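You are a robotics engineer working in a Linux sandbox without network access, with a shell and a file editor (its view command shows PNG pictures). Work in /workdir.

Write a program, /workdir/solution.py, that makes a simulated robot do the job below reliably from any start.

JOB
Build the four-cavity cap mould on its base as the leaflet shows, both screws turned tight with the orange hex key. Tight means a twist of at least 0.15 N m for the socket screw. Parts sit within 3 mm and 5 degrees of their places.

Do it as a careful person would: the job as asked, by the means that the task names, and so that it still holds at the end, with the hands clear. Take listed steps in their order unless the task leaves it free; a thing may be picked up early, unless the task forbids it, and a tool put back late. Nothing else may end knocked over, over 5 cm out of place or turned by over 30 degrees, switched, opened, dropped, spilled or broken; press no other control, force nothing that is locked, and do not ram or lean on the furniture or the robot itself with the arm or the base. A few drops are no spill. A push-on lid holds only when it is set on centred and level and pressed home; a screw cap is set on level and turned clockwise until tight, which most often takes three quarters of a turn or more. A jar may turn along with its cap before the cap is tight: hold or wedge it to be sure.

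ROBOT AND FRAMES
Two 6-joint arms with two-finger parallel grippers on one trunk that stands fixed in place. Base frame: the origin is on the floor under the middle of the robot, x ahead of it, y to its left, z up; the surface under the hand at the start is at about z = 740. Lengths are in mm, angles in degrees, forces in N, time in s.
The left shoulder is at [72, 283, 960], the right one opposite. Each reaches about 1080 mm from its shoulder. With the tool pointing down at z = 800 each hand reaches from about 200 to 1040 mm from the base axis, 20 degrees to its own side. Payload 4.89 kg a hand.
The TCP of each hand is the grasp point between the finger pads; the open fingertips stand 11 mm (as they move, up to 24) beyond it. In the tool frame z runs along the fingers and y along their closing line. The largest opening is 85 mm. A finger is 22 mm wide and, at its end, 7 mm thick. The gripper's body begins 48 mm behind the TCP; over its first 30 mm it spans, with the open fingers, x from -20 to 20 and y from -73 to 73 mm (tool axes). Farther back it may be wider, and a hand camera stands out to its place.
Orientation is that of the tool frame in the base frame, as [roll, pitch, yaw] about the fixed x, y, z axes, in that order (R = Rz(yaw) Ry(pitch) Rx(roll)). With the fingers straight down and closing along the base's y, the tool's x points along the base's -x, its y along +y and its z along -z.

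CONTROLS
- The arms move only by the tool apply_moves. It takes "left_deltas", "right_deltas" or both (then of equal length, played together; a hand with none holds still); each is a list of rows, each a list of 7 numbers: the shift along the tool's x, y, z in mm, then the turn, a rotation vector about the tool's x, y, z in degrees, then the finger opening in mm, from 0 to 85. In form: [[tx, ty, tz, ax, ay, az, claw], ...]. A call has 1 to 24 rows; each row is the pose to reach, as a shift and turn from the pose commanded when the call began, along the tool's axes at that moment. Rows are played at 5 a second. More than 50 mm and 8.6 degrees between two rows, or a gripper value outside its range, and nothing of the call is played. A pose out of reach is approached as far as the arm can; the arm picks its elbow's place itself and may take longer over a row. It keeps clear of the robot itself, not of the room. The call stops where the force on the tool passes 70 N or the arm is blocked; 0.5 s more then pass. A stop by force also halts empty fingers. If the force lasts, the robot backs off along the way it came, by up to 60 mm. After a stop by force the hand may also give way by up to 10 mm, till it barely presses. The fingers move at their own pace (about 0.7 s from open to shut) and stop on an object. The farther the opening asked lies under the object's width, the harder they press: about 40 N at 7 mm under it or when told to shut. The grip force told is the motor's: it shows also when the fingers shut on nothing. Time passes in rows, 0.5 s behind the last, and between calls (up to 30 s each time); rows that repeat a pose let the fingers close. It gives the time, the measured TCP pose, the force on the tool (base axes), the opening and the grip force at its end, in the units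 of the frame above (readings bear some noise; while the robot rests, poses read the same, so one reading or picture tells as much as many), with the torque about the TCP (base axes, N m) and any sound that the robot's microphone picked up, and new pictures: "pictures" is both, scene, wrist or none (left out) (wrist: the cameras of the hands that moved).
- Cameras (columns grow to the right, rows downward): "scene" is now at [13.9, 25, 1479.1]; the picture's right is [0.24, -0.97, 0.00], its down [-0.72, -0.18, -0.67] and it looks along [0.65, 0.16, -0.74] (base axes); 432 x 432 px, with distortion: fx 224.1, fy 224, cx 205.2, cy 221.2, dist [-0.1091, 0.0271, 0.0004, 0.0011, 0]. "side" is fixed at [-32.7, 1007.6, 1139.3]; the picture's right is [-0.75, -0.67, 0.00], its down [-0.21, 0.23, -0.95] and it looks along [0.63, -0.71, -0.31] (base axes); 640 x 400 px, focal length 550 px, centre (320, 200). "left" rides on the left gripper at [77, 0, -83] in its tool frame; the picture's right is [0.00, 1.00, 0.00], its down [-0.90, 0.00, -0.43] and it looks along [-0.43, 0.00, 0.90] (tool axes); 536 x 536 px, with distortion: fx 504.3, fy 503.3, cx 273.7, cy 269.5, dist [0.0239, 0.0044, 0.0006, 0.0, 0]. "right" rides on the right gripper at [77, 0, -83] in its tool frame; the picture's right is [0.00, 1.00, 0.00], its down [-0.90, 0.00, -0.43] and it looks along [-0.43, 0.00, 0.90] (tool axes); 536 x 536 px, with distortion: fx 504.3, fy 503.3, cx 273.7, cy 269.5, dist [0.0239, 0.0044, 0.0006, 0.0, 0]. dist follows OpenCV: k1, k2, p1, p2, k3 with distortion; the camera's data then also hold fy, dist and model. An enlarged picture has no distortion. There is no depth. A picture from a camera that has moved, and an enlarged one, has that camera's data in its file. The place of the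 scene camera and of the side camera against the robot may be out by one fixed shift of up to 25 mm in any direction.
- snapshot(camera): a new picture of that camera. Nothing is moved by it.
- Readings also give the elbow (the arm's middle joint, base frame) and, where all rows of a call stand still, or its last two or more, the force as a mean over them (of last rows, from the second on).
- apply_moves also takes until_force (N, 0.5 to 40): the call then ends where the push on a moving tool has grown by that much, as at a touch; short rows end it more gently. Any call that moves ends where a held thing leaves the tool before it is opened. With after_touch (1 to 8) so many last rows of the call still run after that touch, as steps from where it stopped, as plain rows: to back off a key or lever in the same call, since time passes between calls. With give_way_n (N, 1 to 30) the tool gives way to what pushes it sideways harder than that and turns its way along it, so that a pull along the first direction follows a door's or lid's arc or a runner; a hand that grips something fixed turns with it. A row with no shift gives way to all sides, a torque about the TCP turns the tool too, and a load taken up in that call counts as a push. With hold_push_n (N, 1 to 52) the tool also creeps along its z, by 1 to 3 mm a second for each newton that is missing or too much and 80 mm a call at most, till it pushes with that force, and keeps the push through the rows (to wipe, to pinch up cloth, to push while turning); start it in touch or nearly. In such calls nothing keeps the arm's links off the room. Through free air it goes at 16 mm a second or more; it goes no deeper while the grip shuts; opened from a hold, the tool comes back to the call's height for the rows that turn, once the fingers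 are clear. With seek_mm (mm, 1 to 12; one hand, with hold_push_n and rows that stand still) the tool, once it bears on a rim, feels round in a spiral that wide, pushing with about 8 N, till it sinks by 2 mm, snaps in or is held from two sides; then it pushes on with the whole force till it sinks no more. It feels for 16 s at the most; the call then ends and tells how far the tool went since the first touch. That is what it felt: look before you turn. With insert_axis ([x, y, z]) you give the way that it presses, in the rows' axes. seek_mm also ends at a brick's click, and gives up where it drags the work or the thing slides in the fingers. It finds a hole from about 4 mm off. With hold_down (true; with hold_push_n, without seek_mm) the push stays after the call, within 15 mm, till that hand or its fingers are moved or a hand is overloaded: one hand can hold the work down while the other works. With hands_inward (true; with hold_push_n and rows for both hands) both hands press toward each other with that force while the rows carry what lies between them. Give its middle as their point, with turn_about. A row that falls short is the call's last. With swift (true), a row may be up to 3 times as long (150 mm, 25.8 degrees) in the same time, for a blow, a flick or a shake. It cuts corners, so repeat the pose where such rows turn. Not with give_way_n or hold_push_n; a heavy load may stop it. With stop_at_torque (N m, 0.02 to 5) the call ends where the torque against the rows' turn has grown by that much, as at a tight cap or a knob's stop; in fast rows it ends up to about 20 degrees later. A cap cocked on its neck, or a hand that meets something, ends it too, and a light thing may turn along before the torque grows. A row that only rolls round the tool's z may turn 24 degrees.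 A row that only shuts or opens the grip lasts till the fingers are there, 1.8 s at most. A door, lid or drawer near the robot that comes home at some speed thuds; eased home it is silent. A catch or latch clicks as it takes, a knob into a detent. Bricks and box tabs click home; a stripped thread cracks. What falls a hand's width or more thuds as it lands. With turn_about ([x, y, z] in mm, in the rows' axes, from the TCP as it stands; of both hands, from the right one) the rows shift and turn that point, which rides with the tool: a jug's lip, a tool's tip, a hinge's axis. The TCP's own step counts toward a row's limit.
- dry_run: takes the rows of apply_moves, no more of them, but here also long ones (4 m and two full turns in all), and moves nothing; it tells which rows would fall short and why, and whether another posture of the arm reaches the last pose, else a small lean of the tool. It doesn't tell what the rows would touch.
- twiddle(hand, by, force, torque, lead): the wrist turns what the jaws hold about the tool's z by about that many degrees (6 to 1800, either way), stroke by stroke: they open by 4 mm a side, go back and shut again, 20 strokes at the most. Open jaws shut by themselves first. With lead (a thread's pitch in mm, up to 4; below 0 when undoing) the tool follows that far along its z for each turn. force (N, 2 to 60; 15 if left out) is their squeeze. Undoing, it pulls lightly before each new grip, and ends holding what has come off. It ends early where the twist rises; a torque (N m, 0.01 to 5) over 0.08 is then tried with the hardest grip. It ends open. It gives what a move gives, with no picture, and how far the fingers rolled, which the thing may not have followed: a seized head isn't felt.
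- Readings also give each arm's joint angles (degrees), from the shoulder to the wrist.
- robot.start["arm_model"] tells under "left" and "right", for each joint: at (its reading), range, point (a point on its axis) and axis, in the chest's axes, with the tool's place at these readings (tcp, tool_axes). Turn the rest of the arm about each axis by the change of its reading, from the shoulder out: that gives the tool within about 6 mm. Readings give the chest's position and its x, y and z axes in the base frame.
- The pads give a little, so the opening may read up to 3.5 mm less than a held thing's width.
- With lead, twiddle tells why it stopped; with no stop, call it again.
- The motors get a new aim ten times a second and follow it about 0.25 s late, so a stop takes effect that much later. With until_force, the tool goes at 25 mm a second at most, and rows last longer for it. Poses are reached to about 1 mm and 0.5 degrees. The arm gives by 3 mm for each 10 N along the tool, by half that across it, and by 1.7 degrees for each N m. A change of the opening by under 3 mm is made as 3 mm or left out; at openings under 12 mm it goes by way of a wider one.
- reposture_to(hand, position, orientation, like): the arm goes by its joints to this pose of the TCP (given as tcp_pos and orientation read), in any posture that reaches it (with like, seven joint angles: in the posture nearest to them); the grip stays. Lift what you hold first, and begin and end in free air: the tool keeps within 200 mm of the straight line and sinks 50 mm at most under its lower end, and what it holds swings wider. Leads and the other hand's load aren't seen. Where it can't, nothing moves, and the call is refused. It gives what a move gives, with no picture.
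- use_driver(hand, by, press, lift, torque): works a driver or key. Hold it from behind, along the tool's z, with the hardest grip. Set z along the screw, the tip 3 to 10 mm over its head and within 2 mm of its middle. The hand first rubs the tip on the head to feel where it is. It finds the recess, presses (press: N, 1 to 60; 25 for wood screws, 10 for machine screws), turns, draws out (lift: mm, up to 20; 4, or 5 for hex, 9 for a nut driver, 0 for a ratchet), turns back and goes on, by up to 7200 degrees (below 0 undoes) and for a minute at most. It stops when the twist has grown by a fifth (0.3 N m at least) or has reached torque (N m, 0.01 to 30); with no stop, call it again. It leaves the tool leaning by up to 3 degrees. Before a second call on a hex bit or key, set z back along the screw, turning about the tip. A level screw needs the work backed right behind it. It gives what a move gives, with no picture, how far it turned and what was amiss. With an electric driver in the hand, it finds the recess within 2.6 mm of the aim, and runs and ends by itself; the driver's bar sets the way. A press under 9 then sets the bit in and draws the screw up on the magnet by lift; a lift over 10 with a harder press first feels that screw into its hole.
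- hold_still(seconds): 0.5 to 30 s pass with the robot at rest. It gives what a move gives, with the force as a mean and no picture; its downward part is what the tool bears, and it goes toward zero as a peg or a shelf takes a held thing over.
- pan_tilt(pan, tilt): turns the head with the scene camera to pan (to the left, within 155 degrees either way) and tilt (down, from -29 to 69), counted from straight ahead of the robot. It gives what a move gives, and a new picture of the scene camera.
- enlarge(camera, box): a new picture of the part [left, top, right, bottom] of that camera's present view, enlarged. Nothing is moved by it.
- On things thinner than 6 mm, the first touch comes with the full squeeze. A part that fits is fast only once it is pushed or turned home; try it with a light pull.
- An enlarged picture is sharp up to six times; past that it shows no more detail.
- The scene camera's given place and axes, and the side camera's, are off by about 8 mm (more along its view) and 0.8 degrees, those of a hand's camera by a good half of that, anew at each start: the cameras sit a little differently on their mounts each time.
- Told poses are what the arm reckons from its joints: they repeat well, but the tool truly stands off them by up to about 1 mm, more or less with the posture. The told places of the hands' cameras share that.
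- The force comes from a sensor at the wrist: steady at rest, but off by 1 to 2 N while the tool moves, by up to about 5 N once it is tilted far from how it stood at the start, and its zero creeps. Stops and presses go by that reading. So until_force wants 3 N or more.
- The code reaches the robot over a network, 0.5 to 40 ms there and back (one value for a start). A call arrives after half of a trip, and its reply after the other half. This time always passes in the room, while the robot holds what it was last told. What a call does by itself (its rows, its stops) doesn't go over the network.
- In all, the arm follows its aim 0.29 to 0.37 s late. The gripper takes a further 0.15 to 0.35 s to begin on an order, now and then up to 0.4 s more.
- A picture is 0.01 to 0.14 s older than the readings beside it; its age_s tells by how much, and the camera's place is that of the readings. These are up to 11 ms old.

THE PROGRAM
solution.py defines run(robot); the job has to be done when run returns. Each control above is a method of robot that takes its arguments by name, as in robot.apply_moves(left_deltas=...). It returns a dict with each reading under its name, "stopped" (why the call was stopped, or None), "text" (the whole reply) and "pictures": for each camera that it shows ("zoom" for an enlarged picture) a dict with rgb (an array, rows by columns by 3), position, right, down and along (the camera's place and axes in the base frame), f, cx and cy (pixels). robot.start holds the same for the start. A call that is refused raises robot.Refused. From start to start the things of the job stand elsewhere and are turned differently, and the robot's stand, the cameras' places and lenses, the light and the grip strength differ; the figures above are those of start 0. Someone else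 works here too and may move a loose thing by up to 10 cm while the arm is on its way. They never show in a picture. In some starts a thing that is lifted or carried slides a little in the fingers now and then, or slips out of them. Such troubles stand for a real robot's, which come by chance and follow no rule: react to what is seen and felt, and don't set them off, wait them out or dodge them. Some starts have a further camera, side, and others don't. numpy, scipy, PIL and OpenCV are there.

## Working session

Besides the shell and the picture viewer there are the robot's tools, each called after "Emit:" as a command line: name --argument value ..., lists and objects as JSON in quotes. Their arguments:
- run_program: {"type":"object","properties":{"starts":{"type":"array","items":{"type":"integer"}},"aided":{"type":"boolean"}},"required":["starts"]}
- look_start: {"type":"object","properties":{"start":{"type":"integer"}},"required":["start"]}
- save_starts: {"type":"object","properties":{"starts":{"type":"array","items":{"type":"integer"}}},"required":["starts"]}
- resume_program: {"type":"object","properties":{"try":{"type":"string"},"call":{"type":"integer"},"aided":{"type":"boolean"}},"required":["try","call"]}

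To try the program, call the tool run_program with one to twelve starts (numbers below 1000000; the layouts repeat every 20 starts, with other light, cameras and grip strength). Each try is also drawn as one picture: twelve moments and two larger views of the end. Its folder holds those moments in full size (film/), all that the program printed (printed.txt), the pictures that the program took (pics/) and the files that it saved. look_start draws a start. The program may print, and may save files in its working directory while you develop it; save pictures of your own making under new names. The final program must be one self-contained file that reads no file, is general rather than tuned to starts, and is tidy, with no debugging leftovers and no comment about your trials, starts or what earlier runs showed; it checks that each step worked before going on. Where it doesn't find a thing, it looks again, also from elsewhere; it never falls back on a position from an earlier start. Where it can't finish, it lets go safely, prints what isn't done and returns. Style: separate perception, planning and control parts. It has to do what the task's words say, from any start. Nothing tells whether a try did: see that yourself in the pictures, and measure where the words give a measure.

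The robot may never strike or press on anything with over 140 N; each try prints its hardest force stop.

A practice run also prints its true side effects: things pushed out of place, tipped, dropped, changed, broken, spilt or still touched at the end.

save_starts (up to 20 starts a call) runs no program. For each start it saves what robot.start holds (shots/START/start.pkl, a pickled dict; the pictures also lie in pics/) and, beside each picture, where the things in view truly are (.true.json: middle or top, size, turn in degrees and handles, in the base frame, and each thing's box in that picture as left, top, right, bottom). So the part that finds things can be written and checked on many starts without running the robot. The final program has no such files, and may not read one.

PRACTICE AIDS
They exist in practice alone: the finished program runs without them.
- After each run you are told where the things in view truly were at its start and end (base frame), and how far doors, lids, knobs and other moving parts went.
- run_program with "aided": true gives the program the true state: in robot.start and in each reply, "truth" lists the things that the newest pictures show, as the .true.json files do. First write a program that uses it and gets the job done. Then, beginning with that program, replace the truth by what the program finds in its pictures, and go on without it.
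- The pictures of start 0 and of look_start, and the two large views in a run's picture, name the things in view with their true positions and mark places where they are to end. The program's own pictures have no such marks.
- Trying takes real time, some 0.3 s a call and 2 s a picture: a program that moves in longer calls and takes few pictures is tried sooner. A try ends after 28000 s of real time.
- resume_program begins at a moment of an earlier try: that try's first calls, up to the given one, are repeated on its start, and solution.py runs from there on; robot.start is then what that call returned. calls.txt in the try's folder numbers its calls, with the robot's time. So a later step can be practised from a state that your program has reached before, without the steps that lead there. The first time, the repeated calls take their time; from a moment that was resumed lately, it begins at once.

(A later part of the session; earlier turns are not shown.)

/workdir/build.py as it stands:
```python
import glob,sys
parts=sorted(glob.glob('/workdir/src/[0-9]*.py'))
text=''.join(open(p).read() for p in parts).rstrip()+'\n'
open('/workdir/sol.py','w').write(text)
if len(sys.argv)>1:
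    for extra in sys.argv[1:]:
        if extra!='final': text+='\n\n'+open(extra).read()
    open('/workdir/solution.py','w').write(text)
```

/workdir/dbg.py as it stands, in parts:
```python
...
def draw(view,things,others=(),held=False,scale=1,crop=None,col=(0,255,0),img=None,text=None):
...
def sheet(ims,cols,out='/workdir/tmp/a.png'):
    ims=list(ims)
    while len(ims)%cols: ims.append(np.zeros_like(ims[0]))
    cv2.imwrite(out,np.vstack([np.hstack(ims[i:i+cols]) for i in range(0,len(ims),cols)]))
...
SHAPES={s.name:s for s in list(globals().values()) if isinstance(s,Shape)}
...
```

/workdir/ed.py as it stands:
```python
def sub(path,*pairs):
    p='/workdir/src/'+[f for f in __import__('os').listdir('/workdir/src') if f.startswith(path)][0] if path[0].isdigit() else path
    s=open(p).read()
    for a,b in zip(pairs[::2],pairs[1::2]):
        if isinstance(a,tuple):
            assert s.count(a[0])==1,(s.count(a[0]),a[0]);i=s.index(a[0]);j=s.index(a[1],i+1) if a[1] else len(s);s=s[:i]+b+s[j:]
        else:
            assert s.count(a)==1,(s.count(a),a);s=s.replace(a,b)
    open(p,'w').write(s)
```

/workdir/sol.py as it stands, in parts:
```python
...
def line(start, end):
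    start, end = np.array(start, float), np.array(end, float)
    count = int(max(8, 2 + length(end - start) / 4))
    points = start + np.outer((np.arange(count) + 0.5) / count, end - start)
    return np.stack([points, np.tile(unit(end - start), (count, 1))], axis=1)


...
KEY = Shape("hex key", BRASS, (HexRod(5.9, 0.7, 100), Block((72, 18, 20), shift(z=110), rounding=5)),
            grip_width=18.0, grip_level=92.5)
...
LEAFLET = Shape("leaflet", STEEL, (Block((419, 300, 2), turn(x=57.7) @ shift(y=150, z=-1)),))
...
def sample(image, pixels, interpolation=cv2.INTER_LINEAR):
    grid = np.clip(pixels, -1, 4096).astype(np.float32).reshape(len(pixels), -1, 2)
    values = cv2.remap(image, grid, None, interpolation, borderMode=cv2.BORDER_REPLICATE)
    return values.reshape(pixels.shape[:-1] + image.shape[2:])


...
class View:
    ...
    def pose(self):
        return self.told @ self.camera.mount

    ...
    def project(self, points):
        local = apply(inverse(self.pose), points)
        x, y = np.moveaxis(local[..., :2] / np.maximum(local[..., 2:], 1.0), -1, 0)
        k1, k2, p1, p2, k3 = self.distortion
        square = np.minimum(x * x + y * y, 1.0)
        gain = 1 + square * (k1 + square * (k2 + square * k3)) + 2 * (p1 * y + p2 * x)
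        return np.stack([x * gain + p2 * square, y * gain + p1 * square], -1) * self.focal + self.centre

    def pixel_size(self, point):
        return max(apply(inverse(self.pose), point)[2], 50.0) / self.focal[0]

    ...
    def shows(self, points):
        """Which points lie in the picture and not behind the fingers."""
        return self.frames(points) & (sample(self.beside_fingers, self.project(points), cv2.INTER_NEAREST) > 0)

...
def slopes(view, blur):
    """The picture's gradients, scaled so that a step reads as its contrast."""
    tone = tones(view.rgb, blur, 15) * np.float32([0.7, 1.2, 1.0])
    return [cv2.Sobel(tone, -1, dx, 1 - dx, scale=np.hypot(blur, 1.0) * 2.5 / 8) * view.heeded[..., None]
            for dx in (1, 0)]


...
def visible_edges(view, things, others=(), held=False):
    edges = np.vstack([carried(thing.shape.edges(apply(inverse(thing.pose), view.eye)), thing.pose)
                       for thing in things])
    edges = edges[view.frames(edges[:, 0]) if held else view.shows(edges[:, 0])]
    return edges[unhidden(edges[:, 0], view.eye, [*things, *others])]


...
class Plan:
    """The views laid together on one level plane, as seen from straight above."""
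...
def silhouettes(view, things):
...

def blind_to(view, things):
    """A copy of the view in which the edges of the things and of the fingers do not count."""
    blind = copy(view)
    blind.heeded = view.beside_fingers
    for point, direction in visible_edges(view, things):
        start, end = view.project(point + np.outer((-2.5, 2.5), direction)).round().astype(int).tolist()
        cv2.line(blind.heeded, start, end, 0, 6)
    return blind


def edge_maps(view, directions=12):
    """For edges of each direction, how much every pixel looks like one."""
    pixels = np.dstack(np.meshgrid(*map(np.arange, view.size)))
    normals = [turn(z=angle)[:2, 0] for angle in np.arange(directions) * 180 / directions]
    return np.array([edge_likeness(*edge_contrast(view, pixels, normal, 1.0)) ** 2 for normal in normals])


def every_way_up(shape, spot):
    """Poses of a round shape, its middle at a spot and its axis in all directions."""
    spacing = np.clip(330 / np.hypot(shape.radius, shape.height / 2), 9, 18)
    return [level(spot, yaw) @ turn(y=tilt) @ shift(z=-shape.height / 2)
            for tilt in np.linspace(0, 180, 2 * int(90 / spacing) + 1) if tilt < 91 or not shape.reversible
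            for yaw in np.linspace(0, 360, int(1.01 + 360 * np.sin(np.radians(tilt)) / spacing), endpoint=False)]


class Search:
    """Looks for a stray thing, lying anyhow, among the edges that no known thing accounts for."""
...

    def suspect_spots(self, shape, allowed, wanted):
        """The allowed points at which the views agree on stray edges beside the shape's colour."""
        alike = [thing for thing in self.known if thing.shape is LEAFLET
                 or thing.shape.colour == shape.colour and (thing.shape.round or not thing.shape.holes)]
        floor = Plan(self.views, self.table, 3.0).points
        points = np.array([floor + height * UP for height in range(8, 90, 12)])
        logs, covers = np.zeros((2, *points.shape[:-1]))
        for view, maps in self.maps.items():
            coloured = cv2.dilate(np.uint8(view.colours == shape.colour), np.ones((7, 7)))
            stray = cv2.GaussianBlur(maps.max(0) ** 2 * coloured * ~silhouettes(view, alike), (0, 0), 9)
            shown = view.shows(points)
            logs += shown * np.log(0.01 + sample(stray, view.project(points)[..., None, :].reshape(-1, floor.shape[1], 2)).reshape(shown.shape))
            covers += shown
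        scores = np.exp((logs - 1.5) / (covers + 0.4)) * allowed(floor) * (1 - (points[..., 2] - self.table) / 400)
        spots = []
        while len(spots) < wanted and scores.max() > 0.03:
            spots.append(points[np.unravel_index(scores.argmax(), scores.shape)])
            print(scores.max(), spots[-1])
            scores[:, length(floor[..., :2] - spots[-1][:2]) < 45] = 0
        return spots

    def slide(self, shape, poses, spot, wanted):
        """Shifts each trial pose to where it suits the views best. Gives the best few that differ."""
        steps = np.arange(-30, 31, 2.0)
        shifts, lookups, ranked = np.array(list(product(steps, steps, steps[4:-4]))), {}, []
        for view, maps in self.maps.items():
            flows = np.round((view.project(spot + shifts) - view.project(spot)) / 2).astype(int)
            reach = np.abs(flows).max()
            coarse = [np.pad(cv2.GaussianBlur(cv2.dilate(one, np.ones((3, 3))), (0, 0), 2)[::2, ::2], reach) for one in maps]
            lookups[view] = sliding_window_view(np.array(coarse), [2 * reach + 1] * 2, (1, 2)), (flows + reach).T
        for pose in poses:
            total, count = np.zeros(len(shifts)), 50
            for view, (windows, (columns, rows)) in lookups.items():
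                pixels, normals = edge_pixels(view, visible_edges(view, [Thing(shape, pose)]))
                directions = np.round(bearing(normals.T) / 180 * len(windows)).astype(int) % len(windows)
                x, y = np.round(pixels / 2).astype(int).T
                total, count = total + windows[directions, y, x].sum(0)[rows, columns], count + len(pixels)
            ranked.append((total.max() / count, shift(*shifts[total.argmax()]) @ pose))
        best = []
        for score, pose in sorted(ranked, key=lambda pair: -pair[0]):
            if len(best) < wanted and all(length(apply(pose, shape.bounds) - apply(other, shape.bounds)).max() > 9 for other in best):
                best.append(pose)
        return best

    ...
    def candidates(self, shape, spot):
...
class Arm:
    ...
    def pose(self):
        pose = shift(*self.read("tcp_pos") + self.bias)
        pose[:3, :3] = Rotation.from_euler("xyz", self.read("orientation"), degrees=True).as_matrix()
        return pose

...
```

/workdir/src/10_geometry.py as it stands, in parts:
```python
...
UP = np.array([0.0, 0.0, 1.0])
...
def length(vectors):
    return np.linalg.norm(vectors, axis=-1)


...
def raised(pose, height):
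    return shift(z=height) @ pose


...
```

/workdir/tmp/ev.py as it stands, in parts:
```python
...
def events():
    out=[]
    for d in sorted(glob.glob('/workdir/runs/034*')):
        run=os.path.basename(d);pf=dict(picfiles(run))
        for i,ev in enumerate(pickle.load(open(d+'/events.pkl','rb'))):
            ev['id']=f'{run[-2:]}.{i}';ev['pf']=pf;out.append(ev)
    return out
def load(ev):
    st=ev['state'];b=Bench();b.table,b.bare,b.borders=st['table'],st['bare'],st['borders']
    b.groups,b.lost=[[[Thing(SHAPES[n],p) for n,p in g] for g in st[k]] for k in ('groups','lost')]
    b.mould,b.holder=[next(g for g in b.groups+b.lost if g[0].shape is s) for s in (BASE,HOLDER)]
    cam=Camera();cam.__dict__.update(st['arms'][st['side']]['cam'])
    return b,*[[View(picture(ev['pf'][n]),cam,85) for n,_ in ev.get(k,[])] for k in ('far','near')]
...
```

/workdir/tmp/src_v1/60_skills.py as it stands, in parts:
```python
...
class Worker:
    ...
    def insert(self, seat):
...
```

View /workdir/tmp/a.png

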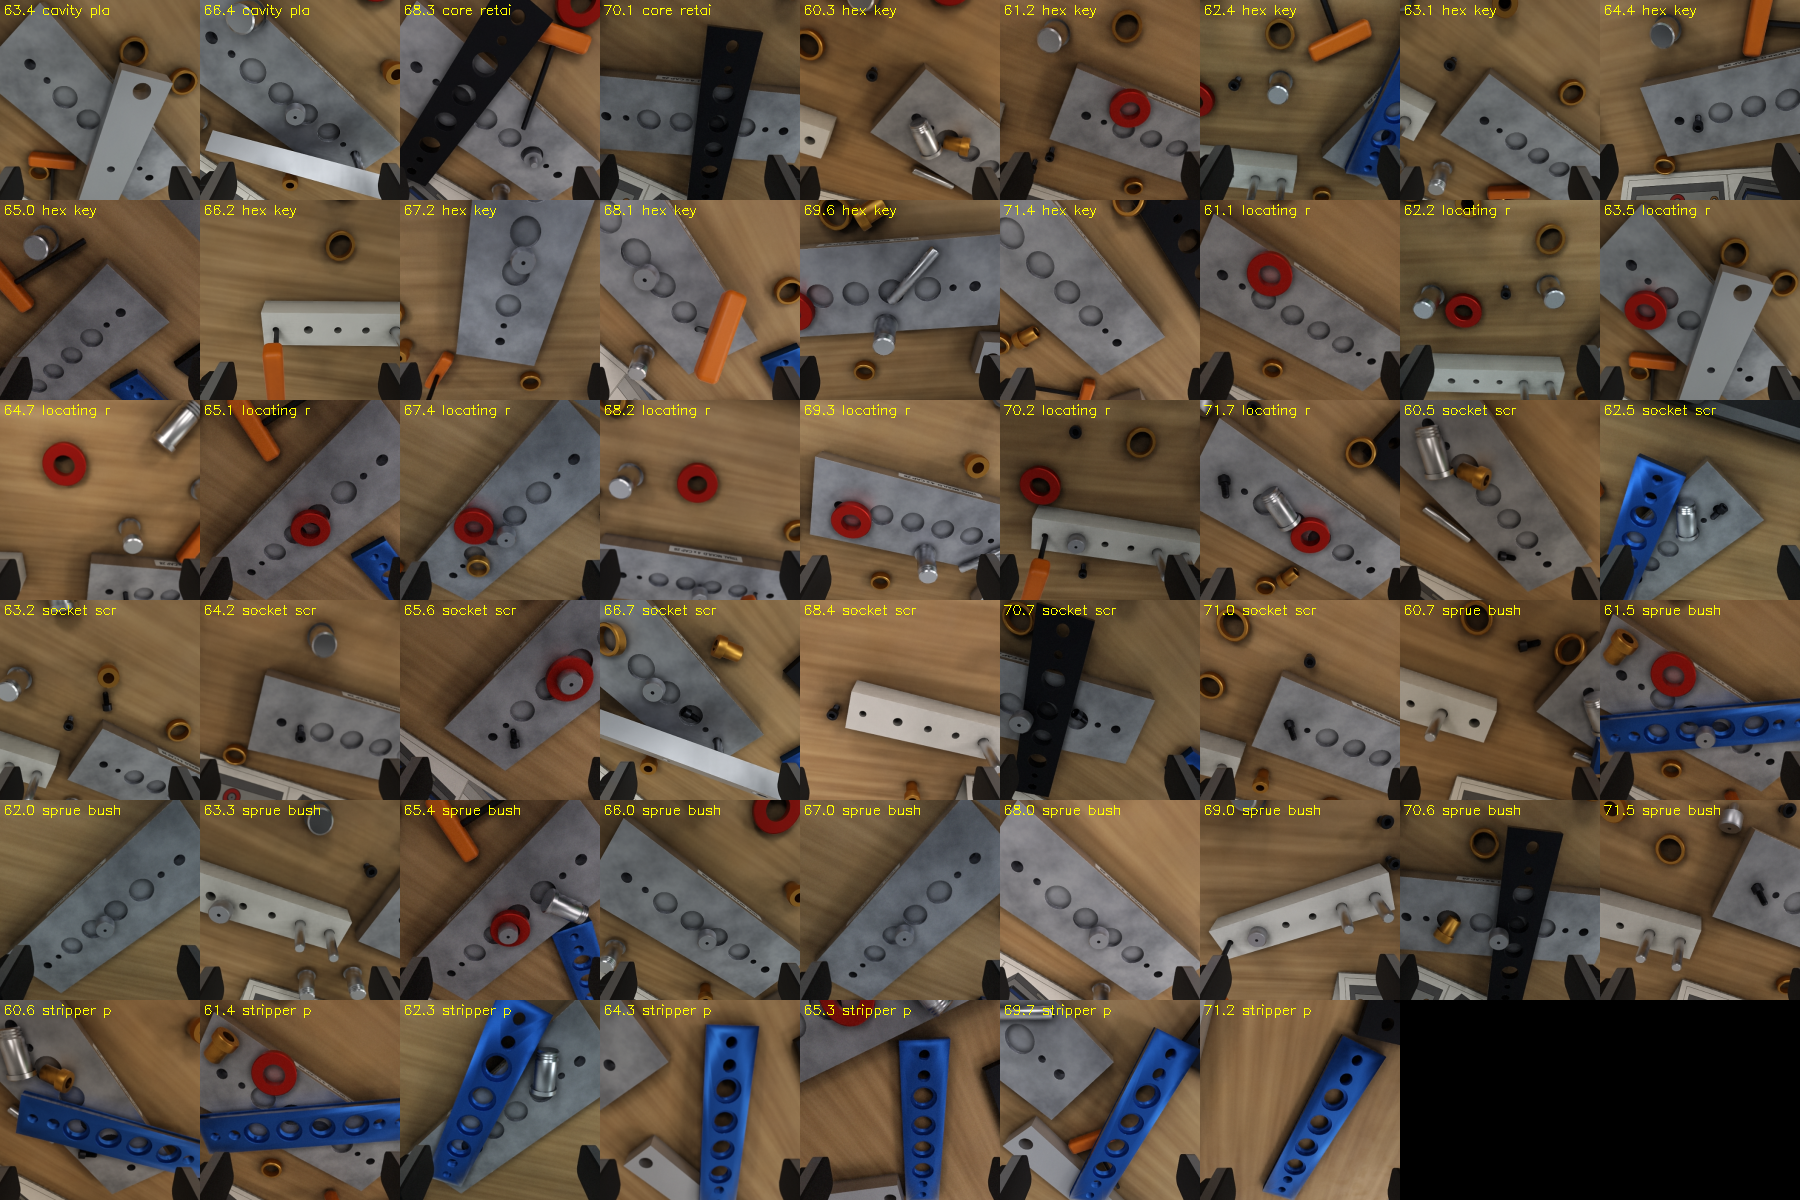

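```bash
cd /workdir && cat > tmp/e4.py <<'E'
import sys; sys.path.insert(0,'/workdir')
from ed import sub
sub('30',
('def blind_to','def edge_maps'),'''def blind_to(view, things):
    """A copy of the view in which soft shadows and the edges of the things and of the fingers do not count."""
    blind = copy(view)
    fine, broad = (length(np.dstack(slopes(view, blur))) for blur in (0.8, 3.0))
    blind.heeded = view.beside_fingers & (fine > 0.55 * broad)
    for point, direction in visible_edges(view, things):
        start, end = view.project(point + np.outer((-2.5, 2.5), direction)).round().astype(int).tolist()
        cv2.line(blind.heeded, start, end, 0, 4)
    return blind


''',
('    def suspect_spots','    def slide'),'''    def suspect_spots(self, shape, allowed, wanted):
        """The allowed points at which the views agree on stray edges beside the shape's colour."""
        alike = [thing for thing in self.known if thing.shape is LEAFLET
                 or thing.shape.colour == shape.colour and (thing.shape.round or thing.shape is KEY)]
        floor = Plan(self.views, self.table, 4.0).points
        points = np.vstack([floor + height * UP for height in range(8, 90, 10)])
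        logs, covers = np.zeros((2, *points.shape[:2]))
        for view, maps in self.maps.items():
            coloured = cv2.dilate(np.uint8(view.colours == shape.colour), np.ones((7, 7)))
            edges = maps.reshape(2, 2, -1, *maps.shape[1:]).max(2) * coloured * ~silhouettes(view, alike)
            spread = np.array([[cv2.GaussianBlur(one, (0, 0), 12) for one in half] for half in edges])
            crossing = np.sqrt(spread.prod(0)).sum(0)
            shown = view.shows(points)
            logs += shown * np.log(0.003 + sample(crossing, view.project(points)))
            covers += shown
        scores = np.exp((logs - 2.4) / (covers + 0.4)) * allowed(points) * (1 - (points[..., 2] - self.table) / 400)
        spots = []
        while len(spots) < wanted and scores.max() > 0.008:
            spots.append(points[np.unravel_index(scores.argmax(), scores.shape)])
            self.sc = getattr(self, 'sc', []) + [scores.max()]
            scores[length((points - spots[-1])[..., :2]) < 40] = 0
        return spots

''')
E
python3 tmp/e4.py && python3 build.py && cat > tmp/ev1.py <<'E'
from ev import *
from multiprocessing import Pool
cv2.setNumThreads(1)
def one(ev):
    b,far,near=load(ev);shape=SHAPES[ev['shape']];c=np.array(ev['truth']['centre'])
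    S=Search(far,b.things,b.table);spots=S.suspect_spots(shape,b.over_table,4)
    d=[length((s-c)[:2]) for s in spots];i=int(np.argmin(d)) if d else -1
    return f"{ev['id']} {shape.name[-6:]:6} t{ev['truth']['tilt']:3} z{c[2]:.0f} cov{sum(v.shows(c[None])[0] for v in far)} rank {i} {(spots[i]-c).round() if d else ''} {(np.array(getattr(S,'sc',[]))*1000).round()}"
E=[e for e in events() if 'truth' in e and SHAPES[e['shape']].round]
with Pool(2) as p: print('\n'.join(p.map(one,sorted(E,key=lambda e:e['shape']))))
E
cd tmp && time OMP_NUM_THREADS=1 python3 ev1.py
```

```text
60.2 core   t 95 z778 cov4 rank 0 [-13. -11.  10.] [137. 107.  84.  82.]
61.0 core   t 94 z754 cov3 rank 0 [-13.  -6.   3.] [146.  94.  70.  46.]
62.1 core   t 89 z777 cov4 rank 0 [-17.  -3.   1.] [167. 119. 114.  51.]
63.0 core   t 94 z754 cov4 rank 0 [-13.  -8.   4.] [149.  96.  57.  32.]
64.0 core   t 94 z754 cov4 rank 0 [-13.   5.   4.] [138.  79.  69.  55.]
65.2 core   t 89 z777 cov4 rank 0 [-5. 18.  1.] [150. 121.  54.  36.]
66.1 core   t  0 z789 cov4 rank 0 [-3. -9. -1.] [103.  75.  49.  47.]
67.1 core   t  0 z798 cov4 rank 0 [  9.   0. -31.] [94. 50. 49. 35.]
69.1 core   t  0 z789 cov4 rank 0 [  1.  -3. -41.] [105.  48.  43.  43.]
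70.0 core   t 94 z754 cov4 rank 0 [-12.  -9.   4.] [138.  92.  49.  47.]
71.6 core   t 89 z777 cov4 rank 0 [-13. -13.   1.] [141. 106.  79.  73.]
60.1 e bush t 66 z773 cov4 rank 0 [-6.  6.  5.] [99.]
61.3 e bush t 82 z776 cov4 rank 0 [-7.  3.  2.] [132.  98.  27.  11.]
63.7 e bush t 83 z751 cov4 rank 0 [ 4. -9. -3.] [118.  43.  35.  29.]
64.6 e bush t 82 z776 cov4 rank 0 [-9. -8.  2.] [130.  73.  39.  30.]
66.5 e bush t 83 z751 cov4 rank 0 [  2. -10.  -3.] [145.  20.]
67.5 e bush t 82 z775 cov4 rank 0 [-9. -3.  3.] [127. 125. 104. 102.]
69.4 e bush t 82 z751 cov4 rank 0 [-5. -8.  7.] [145.  13.]
70.5 e bush t 66 z774 cov4 rank 1 [ 7. -0.  4.] [136. 111.  38.  15.]
71.1 e bush t 82 z750 cov4 rank 0 [ 3. -2. -2.] [140.  10.   8.]
60.0 pillar t 90 z746 cov4 rank 1 [ -3. -33.   2.] [88. 79. 41. 37.]
61.7 pillar t 90 z746 cov4 rank 0 [-26.  20.   2.] [80. 79. 68. 56.]
62.6 pillar t  0 z778 cov4 rank 0 [-1. -2. 30.] [83. 52. 41. 39.]
63.6 pillar t  0 z783 cov4 rank 0 [-1.  0. 25.] [81. 40. 38. 38.]
64.5 pillar t  0 z803 cov4 rank 0 [  0.   1. -35.] [73. 52. 48. 48.]
65.5 pillar t 90 z746 cov4 rank 2 [ 19. -27.   2.] [98. 88. 84. 59.]
66.3 pillar t  0 z783 cov4 rank 0 [-0. -2. 25.] [80. 72. 53. 46.]
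67.6 pillar t  0 z803 cov4 rank 0 [  1.   1. -35.] [80. 77. 56. 42.]
68.6 pillar t 90 z771 cov4 rank 1 [-34.  -1.   7.] [104.  82.  74.  61.]
69.2 pillar t 90 z771 cov4 rank 1 [-24.  18.  -3.] [106.  83.  68.  67.]
70.3 pillar t 90 z746 cov4 rank 3 [28. 16.  2.] [130. 113.  89.  58.]
60.4 r ring t134 z755 cov4 rank 0 [-5. -5. -7.] [119.  98.  61.  41.]
61.6 r ring t  0 z746 cov4 rank 1 [-8. -7.  2.] [134. 133.  92.  40.]
64.1 r ring t180 z746 cov4 rank 0 [-9.  6.  2.] [130.]
66.6 r ring t 23 z771 cov4 rank 1 [1. 8. 7.] [141.  95.  33.  12.]
67.3 r ring t  0 z771 cov4 rank 0 [ 3. 10. -3.] [106.  87.  49.  25.]
68.5 r ring t  0 z746 cov4 rank 0 [-5.  8.  2.] [132.  33.  30.  25.]
69.5 r ring t  0 z746 cov4 rank 0 [-3. 17.  2.] [175.  74.  49.  16.]
70.4 r ring t180 z746 cov4 rank 0 [12. -0. 12.] [127.  29.]
71.3 r ring t 26 z752 cov4 rank 0 [ -0. -11.  -4.] [129.  56.  40.  25.]
real	1m14.835s
user	2m17.827s
sys	0m3.242s
```

```bash
cd /workdir && cat > tmp/e5.py <<'E'
import sys; sys.path.insert(0,'/workdir')
from ed import sub
sub('30','''        steps = np.arange(-30, 31, 2.0)
        shifts, lookups, ranked = np.array(list(product(steps, steps, steps[4:-4]))), {}, []
''','''        steps = 2.0 * np.arange(-(count := min(22, 8 + shape.height // 4)), count + 1)
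        shifts, lookups, ranked = np.array(list(product(steps, steps, range(-16, 17, 2)))), {}, []
''','''            trials = every_way_up(shape, spot)
''','''            trials = every_way_up(shape, spot)
            trials += [raised(trials[end], height) for end in (0, -1) for height in (-25, 25, 45)]
''')
E
python3 tmp/e5.py && python3 build.py && cat > tmp/ev2.py <<'E'
from ev import *
from multiprocessing import Pool
cv2.setNumThreads(1)
def one(ev):
    b,far,near=load(ev);shape=SHAPES[ev['shape']];c=np.array(ev['truth']['centre']);T=ev['truth']['tilt'];t0=time.time()
    S=Search(near if sys.argv[1]=='near' else far,b.things,b.table);spots=S.suspect_spots(shape,b.over_table,4)
    spot=min(spots,key=lambda s:length((s-c)[:2]))
    C=S.candidates(shape,spot)
    def right(th): return length(th.middle-c)<4 and (abs(th.tilt-T)<10 or shape.reversible and abs(180-th.tilt-T)<10)
    m,th=max(C,key=lambda p:p[0])
    rev=max([0]+[k for k,o in C if o.pose[:3,2]@th.pose[:3,2]<-.5]);
    v=S.views[1]
    return f"{ev['id']} {shape.name[-6:]:6} t{T:3} z{c[2]:.0f} {'ok ' if right(th) else 'BAD'} {m:.2f} d{(th.middle-c).round(1)} t{th.tilt:.0f} rev {rev:.2f} wrong {max([0]+[k for k,o in C if not right(o)]):.2f} first {[right(o) for k,o in C].index(True) if any(right(o) for k,o in C) else '-'} {time.time()-t0:.0f}s",draw(v,[th],b.things,scale=1.3,crop=200,text=ev['id'])
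E=[e for e in events() if 'truth' in e and SHAPES[e['shape']].round and (len(sys.argv)<3 or e['id'] in sys.argv[2:])]
with Pool(2) as p: R=p.map(one,sorted(E,key=lambda e:e['shape']),1)
print('\n'.join(r[0] for r in R));sheet([r[1] for r in R],9)
E
cd tmp && time OMP_NUM_THREADS=1 python3 ev2.py near
```

```text
60.2 core   t 95 z778 ok  0.44 d[-0.7 -0.   0.4] t95 rev 0.24 wrong 0.24 first 0 17s
61.0 core   t 94 z754 ok  0.36 d[ 0.5 -0.3 -1.6] t91 rev 0.25 wrong 0.30 first 0 11s
62.1 core   t 89 z777 ok  0.37 d[ 0.6 -0.9  0.7] t86 rev 0.22 wrong 0.21 first 0 16s
63.0 core   t 94 z754 ok  0.49 d[-0.1 -0.  -0.7] t93 rev 0.19 wrong 0.24 first 0 15s
64.0 core   t 94 z754 ok  0.47 d[-0.3 -0.  -0.7] t94 rev 0.19 wrong 0.19 first 0 15s
65.2 core   t 89 z777 ok  0.46 d[0.6 0.4 0.4] t90 rev 0.24 wrong 0.24 first 0 18s
66.1 core   t  0 z789 ok  0.59 d[-0.1 -0.5  1.1] t0 rev 0.28 wrong 0.28 first 0 17s
67.1 core   t  0 z798 ok  0.55 d[-1.1 -1.1 -0.3] t1 rev 0.27 wrong 0.27 first 0 16s
69.1 core   t  0 z789 ok  0.62 d[-0.6 -0.3  0.7] t0 rev 0.31 wrong 0.31 first 0 16s
70.0 core   t 94 z754 ok  0.44 d[ 0.2 -0.3 -0.5] t92 rev 0.00 wrong 0.00 first 0 16s
71.6 core   t 89 z777 ok  0.47 d[-0.9 -0.5  0.3] t89 rev 0.24 wrong 0.23 first 0 17s
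60.1 e bush t 66 z773 ok  0.64 d[-0.1 -0.6 -0.1] t66 rev 0.26 wrong 0.34 first 0 9s
61.3 e bush t 82 z776 ok  0.68 d[ 0.9 -1.   0.1] t83 rev 0.30 wrong 0.32 first 0 9s
63.7 e bush t 83 z751 ok  0.57 d[-0.3 -0.2 -0.1] t83 rev 0.00 wrong 0.00 first 0 8s
64.6 e bush t 82 z776 ok  0.63 d[-0.5  0.1 -0.5] t83 rev 0.26 wrong 0.31 first 0 8s
66.5 e bush t 83 z751 ok  0.68 d[ 0.9 -0.8  0.3] t82 rev 0.24 wrong 0.24 first 0 9s
67.5 e bush t 82 z775 ok  0.66 d[-0.5  0.1  1.1] t83 rev 0.32 wrong 0.32 first 0 9s
69.4 e bush t 82 z751 ok  0.68 d[-0.9 -0.5  0.1] t83 rev 0.33 wrong 0.33 first 0 8s
70.5 e bush t 66 z774 ok  0.66 d[ 0.8 -0.6 -0.6] t66 rev 0.30 wrong 0.30 first 0 9s
71.1 e bush t 82 z750 ok  0.69 d[-0.2 -0.8  1. ] t83 rev 0.00 wrong 0.00 first 0 10s
60.0 pillar t 90 z746 BAD 0.27 d[-7.9  2.1 15. ] t65 rev 0.26 wrong 0.27 first - 13s
61.7 pillar t 90 z746 ok  0.46 d[ 1.1  0.6 -0.5] t89 rev 0.45 wrong 0.00 first 0 12s
62.6 pillar t  0 z778 ok  0.55 d[ 0.7 -1.   0.5] t0 rev 0.00 wrong 0.24 first 0 13s
63.6 pillar t  0 z783 ok  0.60 d[-0.2 -0.2  0.4] t0 rev 0.00 wrong 0.24 first 0 14s
64.5 pillar t  0 z803 ok  0.56 d[-0.5  0.8  0.7] t0 rev 0.00 wrong 0.18 first 0 14s
65.5 pillar t 90 z746 ok  0.40 d[ 0.4  0.5 -0.3] t89 rev 0.37 wrong 0.00 first 0 11s
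66.3 pillar t  0 z783 ok  0.63 d[ 0.  -0.4  0.6] t0 rev 0.00 wrong 0.25 first 0 13s
67.6 pillar t  0 z803 ok  0.61 d[-1.  -0.3  0.9] t0 rev 0.00 wrong 0.36 first 0 11s
68.6 pillar t 90 z771 ok  0.48 d[-0.1  0.8 -0.6] t89 rev 0.46 wrong 0.32 first 0 13s
69.2 pillar t 90 z771 ok  0.46 d[-1.4 -1.  -0.4] t90 rev 0.39 wrong 0.29 first 0 13s
70.3 pillar t 90 z746 ok  0.50 d[ 0.6 -0.3 -0.5] t89 rev 0.47 wrong 0.23 first 0 12s
60.4 r ring t134 z755 ok  0.70 d[0.2 0.2 0.1] t45 rev 0.00 wrong 0.44 first 0 6s
61.6 r ring t  0 z746 ok  0.88 d[ 1.3 -0.4  1. ] t0 rev 0.00 wrong 0.00 first 0 6s
64.1 r ring t180 z746 ok  0.80 d[-0.4  0.1  0.5] t0 rev 0.00 wrong 0.72 first 0 6s
66.6 r ring t 23 z771 ok  0.69 d[ 0.2 -0.4  0.4] t23 rev 0.00 wrong 0.43 first 0 5s
67.3 r ring t  0 z771 ok  0.81 d[-0.9 -0.1  0.6] t1 rev 0.00 wrong 0.43 first 0 5s
68.5 r ring t  0 z746 ok  0.89 d[-0.4  0.6  0.5] t0 rev 0.00 wrong 0.00 first 0 6s
69.5 r ring t  0 z746 ok  0.88 d[-0.9 -0.8  0.7] t0 rev 0.00 wrong 0.00 first 0 4s
70.4 r ring t180 z746 ok  0.83 d[ 0.4 -0.7 -0.3] t0 rev 0.00 wrong 0.00 first 0 5s
71.3 r ring t 26 z752 ok  0.81 d[-0.3 -0.4  0.5] t26 rev 0.00 wrong 0.42 first 0 5s
real	3m44.781s
user	7m13.558s
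sys	0m3.589s
```

```bash
cd /workdir/tmp && cat > ev3.py <<'E'
from ev import *
E={e['id']:e for e in events()};ims=[]
for i,k in (('63.0',0),('63.0',1),('64.0',1),('61.7',0),('70.3',1),('60.0',0),('64.1',0),('70.4',0),('68.5',0),('60.4',0)):
    b,far,near=load(E[i]);v=near[k];c=v.project(np.array(E[i]['truth']['centre'],float)).astype(int);r=int((SHAPES[E[i]['shape']].height/2*.9+17)/v.pixel_size(E[i]['truth']['centre']))
    im=cv2.resize(v.rgb[c[1]-r:c[1]+r,c[0]-r:c[0]+r,::-1],(380,380),interpolation=cv2.INTER_CUBIC);cv2.putText(im,i,(3,14),0,.5,(0,255,255));ims.append(im)
sheet(ims,5)
E
python3 ev3.py
```

```text
(no output)
```

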